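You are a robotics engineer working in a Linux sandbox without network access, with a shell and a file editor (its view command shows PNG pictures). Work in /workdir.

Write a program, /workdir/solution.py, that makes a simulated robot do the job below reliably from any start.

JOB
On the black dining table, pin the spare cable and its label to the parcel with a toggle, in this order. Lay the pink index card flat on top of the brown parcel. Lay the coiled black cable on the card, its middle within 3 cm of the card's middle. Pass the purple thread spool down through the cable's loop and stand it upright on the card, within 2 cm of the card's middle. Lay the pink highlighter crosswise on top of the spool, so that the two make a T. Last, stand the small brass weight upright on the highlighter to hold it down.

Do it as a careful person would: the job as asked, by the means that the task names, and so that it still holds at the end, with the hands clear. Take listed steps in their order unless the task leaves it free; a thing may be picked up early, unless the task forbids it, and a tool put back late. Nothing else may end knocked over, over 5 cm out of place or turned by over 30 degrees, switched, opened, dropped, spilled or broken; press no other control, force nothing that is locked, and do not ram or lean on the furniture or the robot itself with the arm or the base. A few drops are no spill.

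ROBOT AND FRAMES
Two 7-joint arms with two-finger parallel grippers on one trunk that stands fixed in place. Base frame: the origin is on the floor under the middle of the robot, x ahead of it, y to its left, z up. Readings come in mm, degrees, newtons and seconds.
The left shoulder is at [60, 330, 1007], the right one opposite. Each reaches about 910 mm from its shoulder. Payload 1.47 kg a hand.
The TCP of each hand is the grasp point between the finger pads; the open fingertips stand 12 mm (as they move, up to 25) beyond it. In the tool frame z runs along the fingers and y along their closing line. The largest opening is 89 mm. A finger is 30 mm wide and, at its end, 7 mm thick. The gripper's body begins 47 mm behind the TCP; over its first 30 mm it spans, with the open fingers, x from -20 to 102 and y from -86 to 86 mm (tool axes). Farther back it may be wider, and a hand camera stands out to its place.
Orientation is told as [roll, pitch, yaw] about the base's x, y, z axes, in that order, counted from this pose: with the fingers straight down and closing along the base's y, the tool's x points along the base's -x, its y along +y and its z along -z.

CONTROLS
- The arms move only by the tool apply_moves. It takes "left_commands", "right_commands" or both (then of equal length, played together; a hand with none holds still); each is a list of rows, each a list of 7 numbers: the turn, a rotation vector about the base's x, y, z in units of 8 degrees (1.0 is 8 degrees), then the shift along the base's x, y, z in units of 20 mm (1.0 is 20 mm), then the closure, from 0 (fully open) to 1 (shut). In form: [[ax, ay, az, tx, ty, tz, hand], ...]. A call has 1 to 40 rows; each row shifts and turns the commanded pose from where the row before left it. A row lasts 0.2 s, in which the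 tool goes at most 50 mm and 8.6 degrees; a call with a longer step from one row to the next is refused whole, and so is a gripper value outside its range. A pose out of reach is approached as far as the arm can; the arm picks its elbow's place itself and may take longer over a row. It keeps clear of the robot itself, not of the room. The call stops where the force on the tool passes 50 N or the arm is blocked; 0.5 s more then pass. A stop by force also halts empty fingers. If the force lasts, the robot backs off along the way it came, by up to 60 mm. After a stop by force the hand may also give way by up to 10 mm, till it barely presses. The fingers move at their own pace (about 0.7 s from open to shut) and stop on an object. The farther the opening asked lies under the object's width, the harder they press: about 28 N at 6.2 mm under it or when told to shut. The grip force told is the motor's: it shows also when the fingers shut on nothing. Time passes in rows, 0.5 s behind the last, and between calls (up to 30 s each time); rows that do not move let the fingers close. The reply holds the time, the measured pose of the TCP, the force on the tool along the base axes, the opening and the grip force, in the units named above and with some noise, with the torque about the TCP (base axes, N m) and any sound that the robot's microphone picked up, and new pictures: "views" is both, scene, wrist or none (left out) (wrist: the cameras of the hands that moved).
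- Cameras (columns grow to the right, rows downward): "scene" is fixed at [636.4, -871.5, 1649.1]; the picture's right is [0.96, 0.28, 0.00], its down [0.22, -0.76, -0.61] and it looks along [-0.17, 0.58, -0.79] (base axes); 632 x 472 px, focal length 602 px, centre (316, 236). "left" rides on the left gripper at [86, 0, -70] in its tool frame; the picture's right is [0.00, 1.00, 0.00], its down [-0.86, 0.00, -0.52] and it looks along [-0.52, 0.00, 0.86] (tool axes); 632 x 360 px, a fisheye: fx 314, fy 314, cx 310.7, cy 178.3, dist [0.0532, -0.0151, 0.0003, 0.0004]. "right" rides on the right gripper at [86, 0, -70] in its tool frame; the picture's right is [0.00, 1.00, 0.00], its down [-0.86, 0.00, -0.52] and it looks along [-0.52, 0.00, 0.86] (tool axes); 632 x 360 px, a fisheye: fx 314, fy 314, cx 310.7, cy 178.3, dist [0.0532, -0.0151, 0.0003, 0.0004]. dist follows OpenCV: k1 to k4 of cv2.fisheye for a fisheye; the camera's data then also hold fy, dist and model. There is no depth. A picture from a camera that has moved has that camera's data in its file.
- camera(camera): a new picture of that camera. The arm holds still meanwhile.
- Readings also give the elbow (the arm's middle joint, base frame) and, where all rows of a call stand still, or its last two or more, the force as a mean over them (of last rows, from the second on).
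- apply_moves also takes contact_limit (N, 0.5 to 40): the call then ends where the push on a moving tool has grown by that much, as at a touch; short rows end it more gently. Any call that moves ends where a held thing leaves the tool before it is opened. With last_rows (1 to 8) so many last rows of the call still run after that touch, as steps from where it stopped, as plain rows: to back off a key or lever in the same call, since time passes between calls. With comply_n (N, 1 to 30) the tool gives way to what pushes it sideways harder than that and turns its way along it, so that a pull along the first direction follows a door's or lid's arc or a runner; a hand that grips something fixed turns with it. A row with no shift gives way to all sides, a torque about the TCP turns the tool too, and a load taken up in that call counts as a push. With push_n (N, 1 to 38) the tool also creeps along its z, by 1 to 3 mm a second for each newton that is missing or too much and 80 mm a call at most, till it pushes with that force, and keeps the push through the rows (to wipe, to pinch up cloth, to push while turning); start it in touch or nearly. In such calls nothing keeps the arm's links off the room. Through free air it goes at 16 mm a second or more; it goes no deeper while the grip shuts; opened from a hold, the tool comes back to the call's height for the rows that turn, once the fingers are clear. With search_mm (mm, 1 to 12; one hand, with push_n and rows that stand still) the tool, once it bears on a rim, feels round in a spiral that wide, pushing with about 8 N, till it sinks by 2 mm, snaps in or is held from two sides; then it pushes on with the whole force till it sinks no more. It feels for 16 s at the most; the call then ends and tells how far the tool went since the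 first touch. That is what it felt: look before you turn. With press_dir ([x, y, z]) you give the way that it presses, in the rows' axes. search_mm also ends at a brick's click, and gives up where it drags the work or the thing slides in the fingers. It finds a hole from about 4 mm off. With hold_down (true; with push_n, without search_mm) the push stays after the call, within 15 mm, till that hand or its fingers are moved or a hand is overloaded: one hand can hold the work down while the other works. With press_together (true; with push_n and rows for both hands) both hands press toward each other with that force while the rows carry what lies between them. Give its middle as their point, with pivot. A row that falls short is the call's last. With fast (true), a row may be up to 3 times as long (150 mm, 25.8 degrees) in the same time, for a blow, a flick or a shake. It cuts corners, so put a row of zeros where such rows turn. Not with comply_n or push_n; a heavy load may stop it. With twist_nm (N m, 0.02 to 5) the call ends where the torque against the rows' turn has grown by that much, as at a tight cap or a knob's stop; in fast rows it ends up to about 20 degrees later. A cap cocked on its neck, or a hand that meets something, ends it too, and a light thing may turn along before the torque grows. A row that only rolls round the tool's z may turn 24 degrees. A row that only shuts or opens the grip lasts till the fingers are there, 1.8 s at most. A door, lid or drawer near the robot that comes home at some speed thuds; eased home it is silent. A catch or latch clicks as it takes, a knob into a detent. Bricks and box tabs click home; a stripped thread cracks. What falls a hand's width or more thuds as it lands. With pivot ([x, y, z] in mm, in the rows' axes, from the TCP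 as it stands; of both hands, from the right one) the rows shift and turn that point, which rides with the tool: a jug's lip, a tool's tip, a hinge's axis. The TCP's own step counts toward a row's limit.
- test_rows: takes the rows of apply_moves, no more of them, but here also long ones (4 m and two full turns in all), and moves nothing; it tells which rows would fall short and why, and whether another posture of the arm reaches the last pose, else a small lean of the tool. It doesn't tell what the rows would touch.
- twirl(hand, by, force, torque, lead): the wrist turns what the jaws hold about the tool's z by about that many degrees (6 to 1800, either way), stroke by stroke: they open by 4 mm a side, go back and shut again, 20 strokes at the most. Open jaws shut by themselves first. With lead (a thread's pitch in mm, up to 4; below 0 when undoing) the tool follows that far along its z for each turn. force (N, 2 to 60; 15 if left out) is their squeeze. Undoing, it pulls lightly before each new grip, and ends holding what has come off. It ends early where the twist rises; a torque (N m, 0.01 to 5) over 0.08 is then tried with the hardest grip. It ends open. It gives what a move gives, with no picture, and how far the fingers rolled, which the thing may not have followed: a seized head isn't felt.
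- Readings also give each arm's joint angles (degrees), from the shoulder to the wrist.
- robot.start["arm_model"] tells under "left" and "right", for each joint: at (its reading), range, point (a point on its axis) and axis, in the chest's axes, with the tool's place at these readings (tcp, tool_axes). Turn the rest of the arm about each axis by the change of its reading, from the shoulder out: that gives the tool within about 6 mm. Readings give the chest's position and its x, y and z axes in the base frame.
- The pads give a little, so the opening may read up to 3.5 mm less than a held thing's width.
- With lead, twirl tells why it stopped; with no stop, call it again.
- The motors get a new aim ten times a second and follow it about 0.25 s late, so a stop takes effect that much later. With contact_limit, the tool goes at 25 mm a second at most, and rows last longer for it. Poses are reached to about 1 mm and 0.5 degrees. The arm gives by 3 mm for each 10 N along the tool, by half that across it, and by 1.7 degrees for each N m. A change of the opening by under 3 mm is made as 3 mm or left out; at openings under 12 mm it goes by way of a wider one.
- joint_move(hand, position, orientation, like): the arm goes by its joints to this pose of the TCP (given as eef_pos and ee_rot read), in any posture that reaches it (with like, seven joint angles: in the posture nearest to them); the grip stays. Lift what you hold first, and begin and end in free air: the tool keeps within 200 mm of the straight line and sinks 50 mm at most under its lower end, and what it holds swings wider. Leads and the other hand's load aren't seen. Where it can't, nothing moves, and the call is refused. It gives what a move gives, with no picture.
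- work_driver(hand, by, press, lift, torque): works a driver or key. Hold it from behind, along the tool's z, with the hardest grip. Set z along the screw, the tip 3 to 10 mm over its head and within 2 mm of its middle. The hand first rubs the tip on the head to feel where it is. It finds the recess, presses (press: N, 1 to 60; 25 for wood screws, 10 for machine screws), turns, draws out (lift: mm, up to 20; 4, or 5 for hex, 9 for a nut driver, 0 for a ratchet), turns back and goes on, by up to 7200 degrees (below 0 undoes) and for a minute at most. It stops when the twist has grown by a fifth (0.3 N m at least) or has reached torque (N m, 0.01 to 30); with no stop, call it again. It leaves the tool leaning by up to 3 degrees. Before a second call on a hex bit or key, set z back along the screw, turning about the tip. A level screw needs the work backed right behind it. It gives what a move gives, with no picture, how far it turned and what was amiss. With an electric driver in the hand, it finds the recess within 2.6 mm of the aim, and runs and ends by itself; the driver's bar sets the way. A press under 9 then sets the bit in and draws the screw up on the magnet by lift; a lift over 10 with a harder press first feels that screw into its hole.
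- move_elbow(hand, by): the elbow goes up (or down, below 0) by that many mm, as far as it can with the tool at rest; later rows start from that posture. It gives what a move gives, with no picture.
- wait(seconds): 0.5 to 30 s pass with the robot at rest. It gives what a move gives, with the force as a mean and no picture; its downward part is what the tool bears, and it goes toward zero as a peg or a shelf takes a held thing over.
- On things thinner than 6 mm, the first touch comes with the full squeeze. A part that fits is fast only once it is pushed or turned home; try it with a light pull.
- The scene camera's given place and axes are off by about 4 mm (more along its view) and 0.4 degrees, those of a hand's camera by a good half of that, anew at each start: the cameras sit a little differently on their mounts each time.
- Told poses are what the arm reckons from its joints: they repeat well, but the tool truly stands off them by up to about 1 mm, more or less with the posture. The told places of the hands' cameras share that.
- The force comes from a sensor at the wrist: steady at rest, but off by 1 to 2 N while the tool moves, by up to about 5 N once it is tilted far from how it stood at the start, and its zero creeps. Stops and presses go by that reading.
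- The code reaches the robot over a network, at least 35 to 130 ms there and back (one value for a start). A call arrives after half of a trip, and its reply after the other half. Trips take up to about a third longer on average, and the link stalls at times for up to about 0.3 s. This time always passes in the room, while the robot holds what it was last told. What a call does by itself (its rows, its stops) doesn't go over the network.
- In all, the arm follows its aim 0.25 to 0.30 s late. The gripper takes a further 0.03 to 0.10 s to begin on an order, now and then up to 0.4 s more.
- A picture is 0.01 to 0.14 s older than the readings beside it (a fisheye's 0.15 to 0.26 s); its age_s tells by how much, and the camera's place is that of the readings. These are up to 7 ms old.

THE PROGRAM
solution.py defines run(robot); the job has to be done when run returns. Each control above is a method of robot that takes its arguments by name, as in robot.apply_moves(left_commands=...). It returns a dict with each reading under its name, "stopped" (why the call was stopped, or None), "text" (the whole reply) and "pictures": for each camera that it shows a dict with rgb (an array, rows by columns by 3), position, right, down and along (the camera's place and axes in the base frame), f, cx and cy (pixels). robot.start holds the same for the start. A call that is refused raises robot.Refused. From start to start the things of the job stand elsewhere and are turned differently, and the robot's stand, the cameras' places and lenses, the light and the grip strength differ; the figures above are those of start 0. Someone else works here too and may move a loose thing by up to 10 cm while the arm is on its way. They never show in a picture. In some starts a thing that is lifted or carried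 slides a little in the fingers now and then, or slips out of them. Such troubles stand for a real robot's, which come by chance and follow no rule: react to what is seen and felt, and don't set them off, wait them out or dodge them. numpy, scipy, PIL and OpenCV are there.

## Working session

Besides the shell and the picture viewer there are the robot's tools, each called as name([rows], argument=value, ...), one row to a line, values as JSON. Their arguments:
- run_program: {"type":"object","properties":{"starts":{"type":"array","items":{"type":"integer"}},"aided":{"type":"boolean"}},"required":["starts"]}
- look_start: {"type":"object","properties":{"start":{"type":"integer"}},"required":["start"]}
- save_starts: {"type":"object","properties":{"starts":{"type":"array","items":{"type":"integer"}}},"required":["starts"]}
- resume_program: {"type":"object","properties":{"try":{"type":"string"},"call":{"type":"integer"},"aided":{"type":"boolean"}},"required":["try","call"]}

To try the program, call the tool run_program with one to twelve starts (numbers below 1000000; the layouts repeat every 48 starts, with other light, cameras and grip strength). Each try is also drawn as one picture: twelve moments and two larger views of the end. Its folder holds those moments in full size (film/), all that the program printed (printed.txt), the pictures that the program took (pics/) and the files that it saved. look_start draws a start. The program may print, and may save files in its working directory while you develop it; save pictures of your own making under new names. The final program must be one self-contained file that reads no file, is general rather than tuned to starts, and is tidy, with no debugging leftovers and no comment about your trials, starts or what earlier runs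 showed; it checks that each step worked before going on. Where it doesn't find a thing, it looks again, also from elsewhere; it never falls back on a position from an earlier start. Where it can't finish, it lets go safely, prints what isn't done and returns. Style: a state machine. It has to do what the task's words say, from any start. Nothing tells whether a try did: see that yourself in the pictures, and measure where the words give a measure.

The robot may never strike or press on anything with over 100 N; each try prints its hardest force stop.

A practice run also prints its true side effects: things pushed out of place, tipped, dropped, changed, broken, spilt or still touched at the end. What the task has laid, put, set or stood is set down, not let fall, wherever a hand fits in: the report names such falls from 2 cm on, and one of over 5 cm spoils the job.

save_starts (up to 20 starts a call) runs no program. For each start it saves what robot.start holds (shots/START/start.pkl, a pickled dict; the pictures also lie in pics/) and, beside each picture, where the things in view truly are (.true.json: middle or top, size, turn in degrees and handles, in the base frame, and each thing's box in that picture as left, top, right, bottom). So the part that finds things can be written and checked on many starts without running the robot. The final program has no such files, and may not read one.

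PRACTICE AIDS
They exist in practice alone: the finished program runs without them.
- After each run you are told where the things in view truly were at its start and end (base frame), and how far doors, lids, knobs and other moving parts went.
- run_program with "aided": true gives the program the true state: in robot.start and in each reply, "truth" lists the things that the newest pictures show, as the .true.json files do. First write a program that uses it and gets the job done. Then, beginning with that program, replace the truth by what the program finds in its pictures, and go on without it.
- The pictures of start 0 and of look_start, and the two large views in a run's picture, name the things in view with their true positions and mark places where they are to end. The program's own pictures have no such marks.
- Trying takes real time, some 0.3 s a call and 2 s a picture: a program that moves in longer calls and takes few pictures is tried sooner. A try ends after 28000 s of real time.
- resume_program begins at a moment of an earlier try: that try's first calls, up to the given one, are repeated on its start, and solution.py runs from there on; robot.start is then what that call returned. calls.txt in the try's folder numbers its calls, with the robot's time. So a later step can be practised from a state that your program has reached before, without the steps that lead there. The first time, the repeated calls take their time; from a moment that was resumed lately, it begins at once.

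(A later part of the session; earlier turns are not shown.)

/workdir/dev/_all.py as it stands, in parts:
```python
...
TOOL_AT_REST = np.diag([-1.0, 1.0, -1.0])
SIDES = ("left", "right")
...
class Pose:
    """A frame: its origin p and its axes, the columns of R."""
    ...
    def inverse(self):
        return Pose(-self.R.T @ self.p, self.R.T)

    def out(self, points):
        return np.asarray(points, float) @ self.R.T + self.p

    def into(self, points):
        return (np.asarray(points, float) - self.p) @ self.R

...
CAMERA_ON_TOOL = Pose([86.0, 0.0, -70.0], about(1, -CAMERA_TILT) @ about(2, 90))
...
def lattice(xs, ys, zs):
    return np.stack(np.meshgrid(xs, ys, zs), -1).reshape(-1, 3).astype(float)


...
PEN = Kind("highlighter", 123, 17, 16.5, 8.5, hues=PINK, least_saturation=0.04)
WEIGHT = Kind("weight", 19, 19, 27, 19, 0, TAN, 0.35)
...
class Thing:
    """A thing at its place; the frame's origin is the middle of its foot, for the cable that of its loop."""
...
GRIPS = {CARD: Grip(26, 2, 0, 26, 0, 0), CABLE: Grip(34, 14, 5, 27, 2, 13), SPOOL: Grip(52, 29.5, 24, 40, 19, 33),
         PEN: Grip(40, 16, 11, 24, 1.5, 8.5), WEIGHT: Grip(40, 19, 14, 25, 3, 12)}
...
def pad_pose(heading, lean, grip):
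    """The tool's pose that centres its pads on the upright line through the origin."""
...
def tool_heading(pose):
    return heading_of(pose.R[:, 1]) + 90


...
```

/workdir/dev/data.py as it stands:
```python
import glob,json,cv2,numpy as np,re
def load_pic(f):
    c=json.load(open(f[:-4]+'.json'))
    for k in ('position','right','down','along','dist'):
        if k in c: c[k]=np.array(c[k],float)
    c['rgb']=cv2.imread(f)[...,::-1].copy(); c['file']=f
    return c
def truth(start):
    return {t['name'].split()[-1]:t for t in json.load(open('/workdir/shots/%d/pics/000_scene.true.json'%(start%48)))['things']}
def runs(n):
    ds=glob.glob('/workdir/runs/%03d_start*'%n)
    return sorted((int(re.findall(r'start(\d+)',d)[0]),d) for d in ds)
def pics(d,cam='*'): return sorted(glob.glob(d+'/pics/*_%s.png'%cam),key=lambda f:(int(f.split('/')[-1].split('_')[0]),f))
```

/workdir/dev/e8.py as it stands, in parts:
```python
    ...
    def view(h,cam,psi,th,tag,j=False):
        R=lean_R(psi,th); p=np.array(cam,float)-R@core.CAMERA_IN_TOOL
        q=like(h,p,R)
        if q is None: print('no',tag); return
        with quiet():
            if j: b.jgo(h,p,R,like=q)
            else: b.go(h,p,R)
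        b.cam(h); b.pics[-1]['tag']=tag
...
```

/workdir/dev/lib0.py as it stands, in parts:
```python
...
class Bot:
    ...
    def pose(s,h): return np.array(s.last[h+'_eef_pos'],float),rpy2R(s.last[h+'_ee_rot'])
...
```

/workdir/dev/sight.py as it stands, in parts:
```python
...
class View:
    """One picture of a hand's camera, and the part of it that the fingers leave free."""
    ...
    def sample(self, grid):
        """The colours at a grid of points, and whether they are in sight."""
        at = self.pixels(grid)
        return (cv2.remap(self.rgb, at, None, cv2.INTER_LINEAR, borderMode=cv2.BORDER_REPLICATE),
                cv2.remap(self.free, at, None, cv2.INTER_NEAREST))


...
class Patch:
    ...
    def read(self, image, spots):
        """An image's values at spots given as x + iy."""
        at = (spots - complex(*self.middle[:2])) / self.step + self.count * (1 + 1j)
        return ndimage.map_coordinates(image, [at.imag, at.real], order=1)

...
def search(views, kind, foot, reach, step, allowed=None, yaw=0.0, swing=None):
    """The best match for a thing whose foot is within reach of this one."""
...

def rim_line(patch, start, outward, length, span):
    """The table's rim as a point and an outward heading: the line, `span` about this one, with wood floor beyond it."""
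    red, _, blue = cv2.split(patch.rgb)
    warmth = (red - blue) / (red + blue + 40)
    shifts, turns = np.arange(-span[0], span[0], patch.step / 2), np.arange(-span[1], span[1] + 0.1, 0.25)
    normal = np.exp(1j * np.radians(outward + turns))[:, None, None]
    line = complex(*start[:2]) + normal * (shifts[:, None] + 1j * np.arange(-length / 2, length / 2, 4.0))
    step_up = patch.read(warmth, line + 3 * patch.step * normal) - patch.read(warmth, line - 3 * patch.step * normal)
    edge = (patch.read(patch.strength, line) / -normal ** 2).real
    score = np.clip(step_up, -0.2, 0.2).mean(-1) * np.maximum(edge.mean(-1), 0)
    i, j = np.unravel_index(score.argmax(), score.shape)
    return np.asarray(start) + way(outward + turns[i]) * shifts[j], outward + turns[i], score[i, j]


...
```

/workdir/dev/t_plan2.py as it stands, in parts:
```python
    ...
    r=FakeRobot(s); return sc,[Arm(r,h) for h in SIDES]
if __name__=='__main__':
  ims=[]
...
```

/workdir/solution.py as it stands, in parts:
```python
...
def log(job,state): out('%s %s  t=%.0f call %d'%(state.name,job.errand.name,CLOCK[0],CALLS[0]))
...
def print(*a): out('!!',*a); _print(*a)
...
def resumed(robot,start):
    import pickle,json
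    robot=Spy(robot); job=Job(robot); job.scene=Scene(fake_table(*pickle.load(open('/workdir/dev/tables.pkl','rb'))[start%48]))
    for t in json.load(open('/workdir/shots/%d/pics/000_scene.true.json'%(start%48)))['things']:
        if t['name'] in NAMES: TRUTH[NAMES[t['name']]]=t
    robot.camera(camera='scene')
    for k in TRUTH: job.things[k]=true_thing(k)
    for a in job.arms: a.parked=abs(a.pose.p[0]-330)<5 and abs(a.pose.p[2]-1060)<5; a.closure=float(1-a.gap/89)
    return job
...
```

View /workdir/view/a.png

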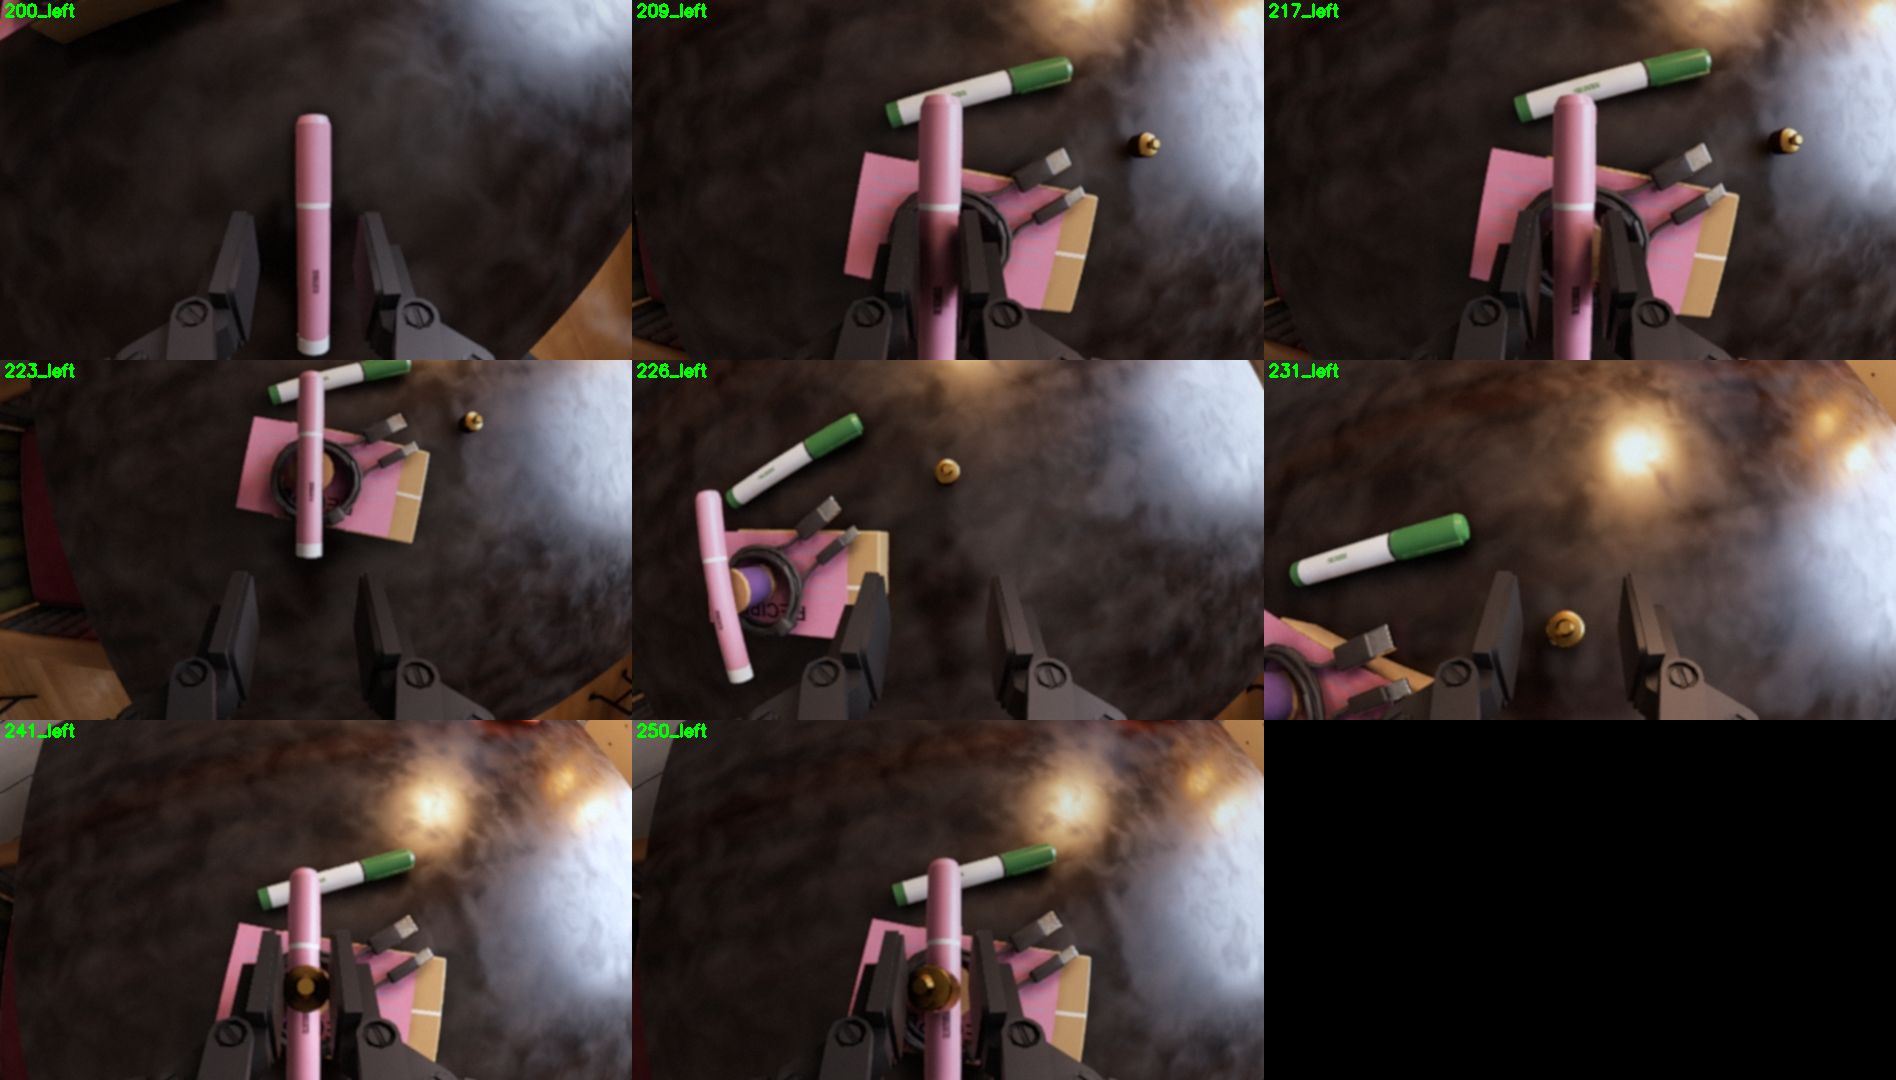

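```bash
cd /workdir; cat > dev/z1.py <<'EOF'
import cv2,numpy as np,sys
fs=sys.argv[1:]
ims=[]
for f in fs:
    im=cv2.imread(f)[90:360,240:385]
    im=(255*(im/255.)**0.75).astype(np.uint8)
    ims.append(cv2.resize(im,None,fx=2.6,fy=2.6,interpolation=cv2.INTER_CUBIC))
cv2.imwrite('/workdir/view/a.png',np.hstack(ims))
EOF
python3 dev/z1.py runs/013_start5/pics/{209,217,241,250}_left.png; ls runs/010_start3/pics runs/009_start3/pics | grep png | tr '\n' ' '; cat dev/e8.py; cat runs/010_start3/printed.txt | head -60
```

```text
000_left.png 000_right.png 000_scene.png 006_left.png 010_left.png 012_left.png 015_left.png 023_left.png 027_left.png 029_left.png 031_left.png 040_left.png 044_left.png 046_left.png 048_left.png 057_left.png 061_left.png 063_left.png 065_left.png 101_right.png 112_right.png 123_right.png 133_right.png 143_right.png 153_right.png 163_right.png 000_left.png 000_right.png 000_scene.png 036_right.png 039_right.png 051_right.png 053_right.png 056_right.png 067_right.png 070_right.png 073_right.png 080_right.png 082_right.png 085_right.png 096_right.png 098_right.png 101_right.png 112_right.png 114_right.png 117_right.png import io,contextlib,sys
sys.path.insert(0,'/workdir/dev')
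import core
def quiet(): return contextlib.redirect_stdout(io.StringIO())
def run(robot):
    b=Bot(robot); rng=np.random.default_rng(int(abs(robot.start['left_eef_pos'][0])*10))
    ch={h:core.Chain(robot.start['arm_model'][h],robot.start['chest position']) for h in core.SIDES}
    def like(h,p,R):
        q,e,w=ch[h].postures(core.Pose(p,R))
        if not len(q): return None
        return q[np.argmin(-e[:,2]/3+np.abs(q[:,2])*.3+np.abs(q[:,4])*.3)]
    def view(h,cam,psi,th,tag,j=False):
        R=lean_R(psi,th); p=np.array(cam,float)-R@core.CAMERA_IN_TOOL
        q=like(h,p,R)
        if q is None: print('no',tag); return
        with quiet():
            if j: b.jgo(h,p,R,like=q)
            else: b.go(h,p,R)
        b.cam(h); b.pics[-1]['tag']=tag
    for h,s in (('left',1),('right',-1)):
        view(h,[430,s*330,1200],0,28,'near',True)
    for h,s in (('left',1),('right',-1)):
        view(h,[480,s*200,1200],0,55,'far')
        with quiet(): b.go(h,[350,s*420,1100],lean_R(0,31))
    b.cam('scene'); b.pics[-1]['tag']='scene'
    names=['index card','small parcel','coiled cable','thread spool','highlighter','brass weight']
    for h,s in (('left',1),('right',-1)):
        used=False
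        for n in names:
            c=np.array(b.truth[n]['centre'])
            if (c[1]>0)!=(s>0): continue
            psi=core.heading_of(c-ch[h].shoulder); top=b.truth[n]['foot_top_z'][1]
            if core.apart(c,ch[h].shoulder)<600: psi+=rng.uniform(-30,30)
            view(h,core.at_height(c-core.way(psi)*20+rng.uniform(-15,15,3),990),psi,31,'look '+n); used=True
            if n in names[2:]:
                th=rng.uniform(10,45) if core.apart(c,ch[h].shoulder)<720 else rng.uniform(35,45); R=lean_R(psi,th)
                p=core.at_height(c+rng.uniform(-3,3,3),top+25)-R[:,2]*25+R[:,0]*8
                with quiet(): b.hand(h,.45)
                view(h,p+R@core.CAMERA_IN_TOOL,psi,th,'hover '+n)
                with quiet(): b.hand(h,0); b.go(h,b.pose(h)[0]+[0,0,80])
        if used:
            with quiet(): b.go(h,[350,s*420,1100],lean_R(0,31))
    print([(k,v['centre'],v['size'],v['foot_top_z'],v['yaw']) for k,v in b.truth.items() if 'lamp' in k])
    b.save()
rel [0, 0, 0] 1 [-0.4  0.1  8.5] [-0.3, 21.9, 179.8] [0.1, -0.3, 0.1] None
rel [0, 0, 0] 1 [-0.4  0.1  8.6] [-0.3, 21.9, 179.8] [-0.1, -0.2, 0.0] None
rel [0, 0, 0] 1 [-0.4  0.1  8.6] [-0.3, 21.9, 179.8] [0.2, 0.0, 0.0] None
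rel [0, 0, 0] 1 [-0.4  0.1  8.6] [-0.3, 21.9, 179.8] [0.0, -0.2, 0.0] None
rel [0, 0.3, 0] 1 [-0.4  0.1  8.6] [-0.3, 21.9, 179.8] [0.0, 0.0, 0.0] None
rel [0, 0.3, 0] 1 [-0.4  0.1  8.6] [-0.3, 21.9, 179.8] [-0.1, -0.1, -0.1] None
rel [0, 0.3, 0] 1 [-0.4  1.4  8.4] [-0.2, 21.9, 179.8] [-0.2, -0.1, -0.4] None
rel [0, 0.3, 0] 1 [-0.4  1.4  8.4] [-0.3, 21.9, 179.8] [0.1, 0.0, -0.3] None
rel [0, -0.3, 0] 1 [-0.4  1.4  8.4] [-0.3, 21.9, 179.8] [-0.2, -0.2, -0.3] None
rel [0, -0.3, 0] 1 [-0.4  1.4  8.4] [-0.3, 21.9, 179.8] [-0.2, -0.1, -0.1] None
rel [0, -0.3, 0] 1 [-0.3  0.3  8.4] [-0.3, 21.9, 179.8] [-0.1, 0.0, -0.3] None
rel [0, -0.3, 0] 1 [-0.3  0.3  8.4] [-0.3, 21.9, 179.8] [-0.1, 0.1, -0.3] None
wait [-0.3  0.3  8.4]
wait [-0.3  0.3  8.4]
wait [-0.3  0.3  8.4]
rel [0, 0, -1] 2 [-0.  -0.1  7.1] [-0.3, 21.9, 179.8] [-0.1, 0.0, 0.1] None
rel [0, 0, -1] 2 [-0.5  0.   6.1] [-0.3, 21.9, 179.8] [-0.2, 0.2, -0.2] None
rel [0, 0, -1] 2 [-0.2  0.   5. ] [-0.3, 21.9, 179.8] [-0.1, 0.1, -0.3] None
rel [0, 0, -1] 2 [-0.3  0.1  3.9] [-0.3, 21.9, 179.8] [-0.3, 0.0, -0.2] None
  stopped stopped in row 11 (right hand): the force on the tool changed by as much as was asked; the commanded pose now lies on the row's line, as far along as the tool got
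rel [0, 0, -8] 16 [-0.   0.   0.6] [-0.3, 21.9, 179.8] [-0.3, 0.0, 0.6] stop
after open [0.1 0.1 0.5]
0 0 y-y0 before/touch/open [ 0.   0.1 -0.1] z -1.8 [-0.1, 0.0, 0.6]
   T highlighter [787.0, -216.0, 788.0] 180.0 0 [779.0, 797.0] [122.0, 17.0, 17.0]
   T brass weight [788.0, -215.0, 809.0] -126.0 0 [796.0, 823.0] [19.0, 19.0, 27.0]
-0.5 3 y-y0 before/touch/open [-1.3 -1.1 -1.2] z -1.9 [0.0, 0.1, 0.1]
   T highlighter [788.0, -215.0, 788.0] 180.0 0 [779.0, 797.0] [122.0, 17.0, 17.0]
   T brass weight [787.0, -221.0, 809.0] -127.0 18 [792.0, 825.0] [19.0, 19.0, 27.0]
0.5 0 y-y0 before/touch/open [0.6 0.2 0.2] z -1.0 [0.2, 0.1, 0.3]
   T highlighter [787.0, -215.0, 788.0] 180.0 0 [779.0, 797.0] [122.0, 17.0, 17.0]
   T brass weight [787.0, -215.0, 809.0] -129.0 0 [796.0, 823.0] [19.0, 19.0, 27.0]
-0.8 3 y-y0 before/touch/open [-0.6 -0.7 -0.7] z -1.3 [-0.1, 0.0, 0.4]
   T highlighter [787.0, -214.0, 788.0] 180.0 1 [779.0, 797.0] [122.0, 17.0, 17.0]
   T brass weight [787.0, -220.0, 808.0] -131.0 19 [791.0, 826.0] [19.0, 19.0, 27.0]
0.8 3 y-y0 before/touch/open [0.8 0.9 1. ] z 0.1 [0.0, 0.0, 0.3]
   T highlighter [782.0, -89.0, 748.0] -180.0 54 [736.0, 760.0] [122.0, 17.0, 17.0]
   T brass weight [788.0, -213.0, 793.0] -112.0 0 [780.0, 807.0] [19.0, 19.0, 27.0]
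```

View /workdir/view/a.png

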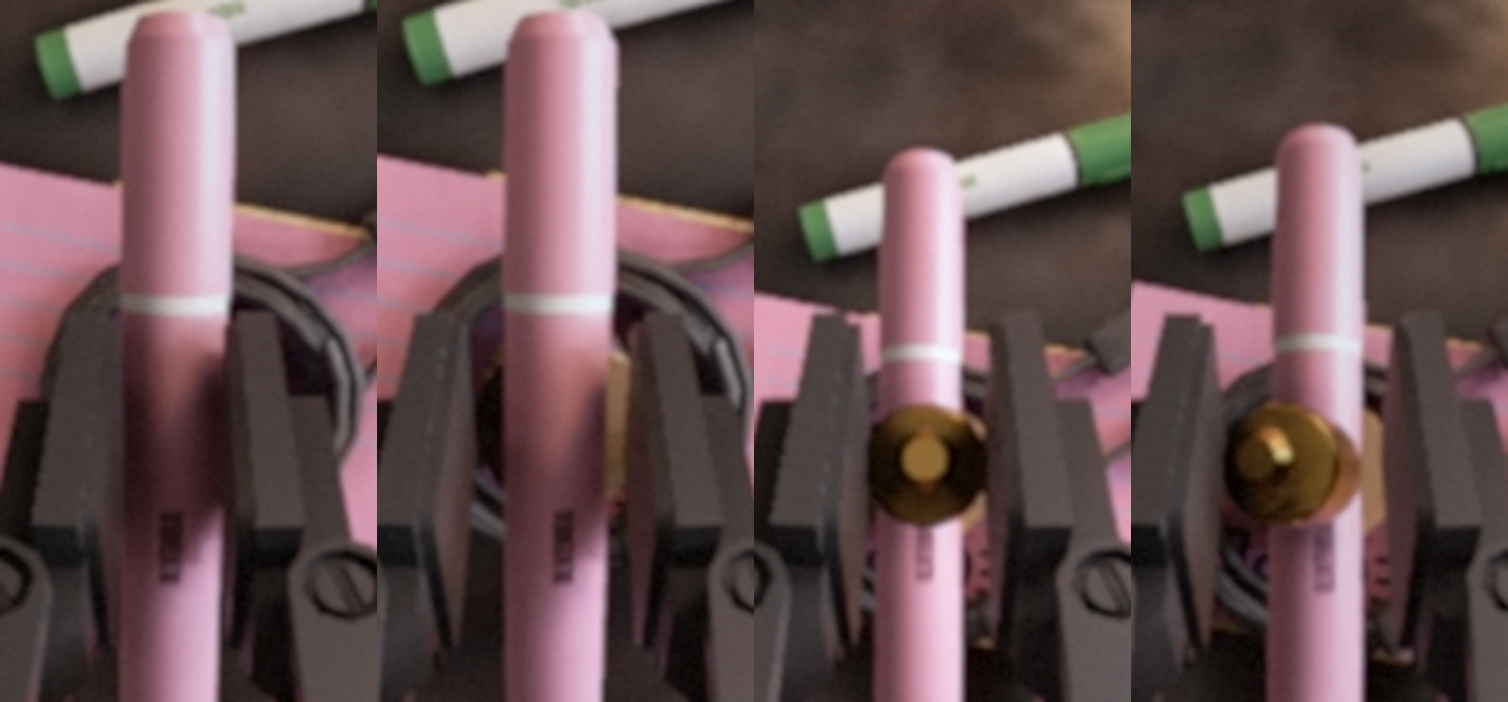

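```bash
cd /workdir
cat > dev/build.py <<'EOF'
#!/usr/bin/env python3
import os,sys,re
D='/workdir/dev/'
PARTS=['head','core','things','sight','arm','plan','job']
def source(logs=False):
    s='\n\n'.join(open(D+p+'.py').read() for p in PARTS if os.path.exists(D+p+'.py'))
    return s if logs else re.sub(r'(?m)^\s*log(_\w+)?\(.*\n','',s)
def load():
    if '_all' in sys.modules: return sys.modules['_all']
    src=source(); open(D+'_all.py','w').write(src)
    sys.path.insert(0,D); import _all; return _all
if __name__=='__main__':
    s=source(len(sys.argv)>1)
    for extra in sys.argv[1:]: s+='\n\n'+open(D+extra+'.py').read()
    open('/workdir/solution.py','w').write(s); print(len(s.splitlines()),'lines')
EOF
python3 - <<'EOF'
s=open('/workdir/dev/sight.py').read()
new='''def pen_offset(view, pen):
    """How far the pen's axis lies to the left of where it is thought to be, by its flanks on either side of the fingers."""
    step, middles = 0.05, []
    ys = np.arange(-14, 14, step)
    for xs in (np.arange(-42, -28, 0.5), np.arange(28, 42, 0.5)):
        rgb, _ = view.sample(pen.pose.out(lattice(xs, ys, [PEN.level])).reshape(len(ys), len(xs), 3))
        edge = np.linalg.norm(ndimage.gaussian_filter(rgb, (0.35 / step, 2, 0), (1, 0, 0)), axis=-1).mean(1)
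        pairs = np.outer(edge, edge) * (np.abs(ys[:, None] - ys - PEN.width) < 1.5)
        middles.append(ys[list(np.unravel_index(pairs.argmax(), pairs.shape))].mean())
        log_pen(ys[list(np.unravel_index(pairs.argmax(), pairs.shape))], edge[list(np.unravel_index(pairs.argmax(), pairs.shape))])
    return float(np.mean(middles))


def rim_line('''
s=s.replace('def rim_line(',new,1)
open('/workdir/dev/sight.py','w').write(s)
EOF
cat > dev/t_pen.py <<'EOF'
import sys; sys.path.insert(0,'/workdir/dev')
from data import *; import build
ns={}; exec(build.source(True),ns); globals().update(ns)
ns['log_pen']=lambda y,e: print('   flanks',np.round(y,2),'w %.2f mid %.2f'%(y[0]-y[1],y.mean()),np.round(e*20))
d='/workdir/runs/013_start5/pics/'
v=View(load_pic(d+'217_left.png'),24); h=tool_heading(v.tool)
pen=Thing(PEN,v.tool@pad_pose(0,31,GRIPS[PEN]).inverse()); print(pen.p,pen.yaw)
v=View(load_pic(d+'209_left.png'),16); held=Thing(PEN,v.tool@pad_pose(0,31,GRIPS[PEN]).inverse()); b=pen_offset(v,held); print('held',b)
for n,g in ((217,24),(223,40),(226,40),(241,19),(250,25)):
    c=load_pic(d+'%d_left.png'%n); c['position']=c['position']-b*c['right']*np.sign(c['right']@pen.pose.R[:,1]); v=View(c,g)
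    print(n,pen_offset(v,pen),'hand',pen.pose.into(v.tool.p))
    if n>240:
        w=Thing(WEIGHT,v.tool@pad_pose(0,52,GRIPS[WEIGHT]).inverse())
        for k in (WEIGHT,replace(WEIGHT,hues=None)):
            t=search([v],k,w.p,8,.4); print(w.pose.into(t.p),t.match)
EOF
python3 dev/t_pen.py
```

```text
[817.31629965  99.32632635 816.54531225] -17.1339018601621
   flanks [10.95 -5.6 ] w 16.55 mid 2.68 [ 27. 182.]
   flanks [ 9.85 -7.3 ] w 17.15 mid 1.28 [ 80. 123.]
held 1.975000000000227
   flanks [ 7.65 -8.95] w 16.60 mid -0.65 [ 43. 183.]
   flanks [  7.  -10.3] w 17.30 mid -1.65 [ 71. 132.]
217 -1.1499999999998174 hand [-4.09883898 -1.97712414 31.24779635]
   flanks [ 8.35 -8.8 ] w 17.15 mid -0.22 [ 37. 130.]
   flanks [  7.6 -10.1] w 17.70 mid -1.25 [ 36. 107.]
223 -0.7374999999998115 hand [-70.71886206  -1.67894279 116.37947635]
   flanks [  5.55 -12.9 ] w 18.45 mid -3.67 [22. 98.]
   flanks [  5.15 -13.3 ] w 18.45 mid -4.07 [24. 36.]
226 -3.874999999999856 hand [ -25.98278585 -142.5030022    72.34243461]
   flanks [ 9.8 -7. ] w 16.80 mid 1.40 [ 45. 189.]
   flanks [ 9.65 -7.7 ] w 17.35 mid 0.98 [ 49. 150.]
241 1.1875000000002158 hand [-8.49780356 -2.64021884 60.26155863]
[-9.71580243e-01  3.01649983e+00 -8.31057473e-04] 0.2596057
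[-9.71580243e-01  3.01649983e+00 -8.31057473e-04] 0.28897572
   flanks [ 7.45 -9.35] w 16.80 mid -0.95 [ 47. 184.]
   flanks [  7.15 -10.35] w 17.50 mid -1.60 [ 38. 152.]
250 -1.2749999999998192 hand [-8.64456122 -1.36846717 47.27543518]
[-1.77499552e+00  3.34123479e+00  2.20009669e-03] 0.22801553
[-1.02164603e-01  5.38968252e+00 -7.32316970e-04] 0.2926839
```

```bash
cd /workdir; sed -n '172,220p' runs/013_start5/calls.txt | cut -c1-200; for n in 209 217 241 250; do cat runs/013_start5/pics/${n}_left.json | tr -d '\n ' | cut -c1-600; echo; done; python3 - <<'EOF'
import sys; sys.path.insert(0,'/workdir/dev')
from data import *; import build,pickle; build.load(); from _all import *
for s in (0,1,5,7,9):
    st=pickle.load(open('/workdir/shots/%d/start.pkl'%s,'rb'))
    for h in SIDES:
        tool=Pose(st[h+'_eef_pos'],Rotation.from_euler('xyz',st[h+'_ee_rot'],degrees=True).as_matrix()@TOOL_AT_REST)
        v=View(st['pictures'][h],89); d=tool.inverse()@v.pose
        print(s,h,np.round(d.p,1),np.round(Rotation.from_matrix(CAMERA_ON_TOOL.R.T@d.R).as_rotvec(degrees=True),2))
EOF
```

```text
172 237.2 s apply_moves
173 239.8 s apply_moves
174 241.5 s apply_moves
175 242.8 s apply_moves
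176 242.9 s test_rows
177 244.1 s apply_moves
178 246.8 s apply_moves
179 246.9 s camera
180 248.4 s apply_moves
181 249.9 s apply_moves
182 251.3 s apply_moves
183 252.8 s apply_moves
184 254.2 s apply_moves
185 255.4 s apply_moves
186 256.7 s apply_moves
187 256.8 s camera
188 257.8 s apply_moves
189 259.2 s apply_moves
190 259.4 s test_rows
191 261.2 s apply_moves
192 261.3 s camera
193 261.9 s test_rows
194 263.5 s apply_moves
195 263.6 s camera
196 265.7 s apply_moves
197 265.8 s test_rows
198 267.5 s apply_moves
199 268.3 s apply_moves
200 268.4 s camera
201 269.2 s apply_moves
202 270.1 s apply_moves
203 273.3 s apply_moves
204 275.3 s apply_moves
205 276.5 s apply_moves
206 276.6 s test_rows
207 278.0 s apply_moves
208 280.0 s apply_moves
209 280.1 s camera
210 281.4 s apply_moves
211 282.8 s apply_moves
212 284.2 s apply_moves
213 285.7 s apply_moves
214 287.1 s apply_moves
215 288.4 s apply_moves
216 289.5 s apply_moves
217 289.6 s camera
218 290.7 s apply_moves
219 292.3 s apply_moves
220 292.4 s test_rows
{"position":[850.5,89.4,963.9],"right":[-0.2942,-0.9558,0.0004],"down":[-0.9558,0.2942,-0.0037],"along":[0.0034,-0.0014,-1.0],"f":314.0,"cx":310.7,"cy":178.3,"fy":314.0,"dist":[0.0532,-0.0151,0.0003,0.0004],"model":"fisheye","age_s":0.253}

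{"position":[849.8,89.6,952.0],"right":[-0.2946,-0.9556,0.0021],"down":[-0.9556,0.2946,0.0026],"along":[-0.003,-0.0012,-1.0],"f":314.0,"cx":310.7,"cy":178.3,"fy":314.0,"dist":[0.0532,-0.0151,0.0003,0.0004],"model":"fisheye","age_s":0.229}

{"position":[807.6,101.9,987.7],"right":[-0.2957,-0.9553,0.0013],"down":[-0.8935,0.2762,-0.354],"along":[0.3379,-0.1058,-0.9352],"f":314.0,"cx":310.7,"cy":178.3,"fy":314.0,"dist":[0.0532,-0.0151,0.0003,0.0004],"model":"fisheye","age_s":0.251}

{"position":[807.1,103.2,974.7],"right":[-0.2963,-0.9551,-0.0002],"down":[-0.8911,0.2766,-0.3597],"along":[0.3437,-0.1065,-0.933],"f":314.0,"cx":310.7,"cy":178.3,"fy":314.0,"dist":[0.0532,-0.0151,0.0003,0.0004],"model":"fisheye","age_s":0.234}

0 left [ 84.3   0.8 -70.2] [-0.18 -0.09 -0.07]
0 right [ 85.8  -0.3 -69.7] [-0.15 -0.02 -0.07]
1 left [ 84.8   1.6 -70.2] [-0.15 -0.01  0.02]
1 right [ 85.5  -0.5 -69.4] [-0.16  0.03 -0.01]
5 left [ 85.6   1.3 -70.2] [-0.14 -0.02  0.09]
5 right [ 85.8  -0.2 -69.6] [-0.2  -0.03  0.1 ]
7 left [ 85.1   0.8 -70. ] [-0.11 -0.02 -0.01]
7 right [ 85.7   0.  -70. ] [-0.04 -0.    0.05]
9 left [ 86.1   0.2 -70.3] [-0.17  0.04  0.01]
9 right [ 85.6  -0.1 -70. ] [-0.16  0.01  0.01]
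```

```bash
cd /workdir; cat > dev/z2.py <<'EOF'
import cv2,numpy as np,sys
ims=[]
for f in sys.argv[1:]:
    im=cv2.imread(f)[215:345,265:360]
    b,g,r=cv2.split(cv2.GaussianBlur(im.astype(np.float32),(0,0),1))
    y=(g-b)/(r+g+b+10)
    y=np.clip((y+.1)*600,0,255).astype(np.uint8)[...,None].repeat(3,2)
    ims.append(cv2.resize(np.vstack([(255*(im/255.)**0.75).astype(np.uint8),y]),None,fx=2.2,fy=2.2,interpolation=cv2.INTER_CUBIC))
cv2.imwrite('/workdir/view/a.png',np.hstack(ims))
EOF
python3 dev/z2.py runs/013_start5/pics/{241,250}_left.png runs/010_start3/pics/{067,070,082,085,098,101,114}_right.png 2>&1 | tail -1; python3 dev/z2.py runs/013_start5/pics/{241,250}_left.png runs/009_start3/pics/{101,112,123,133,143}_right.png 2>&1 | tail -1; ls runs/010_start3/pics/*.png | wc -l;  ls runs/009_start3/pics/*.png | wc -l
```

```text
20
26
```

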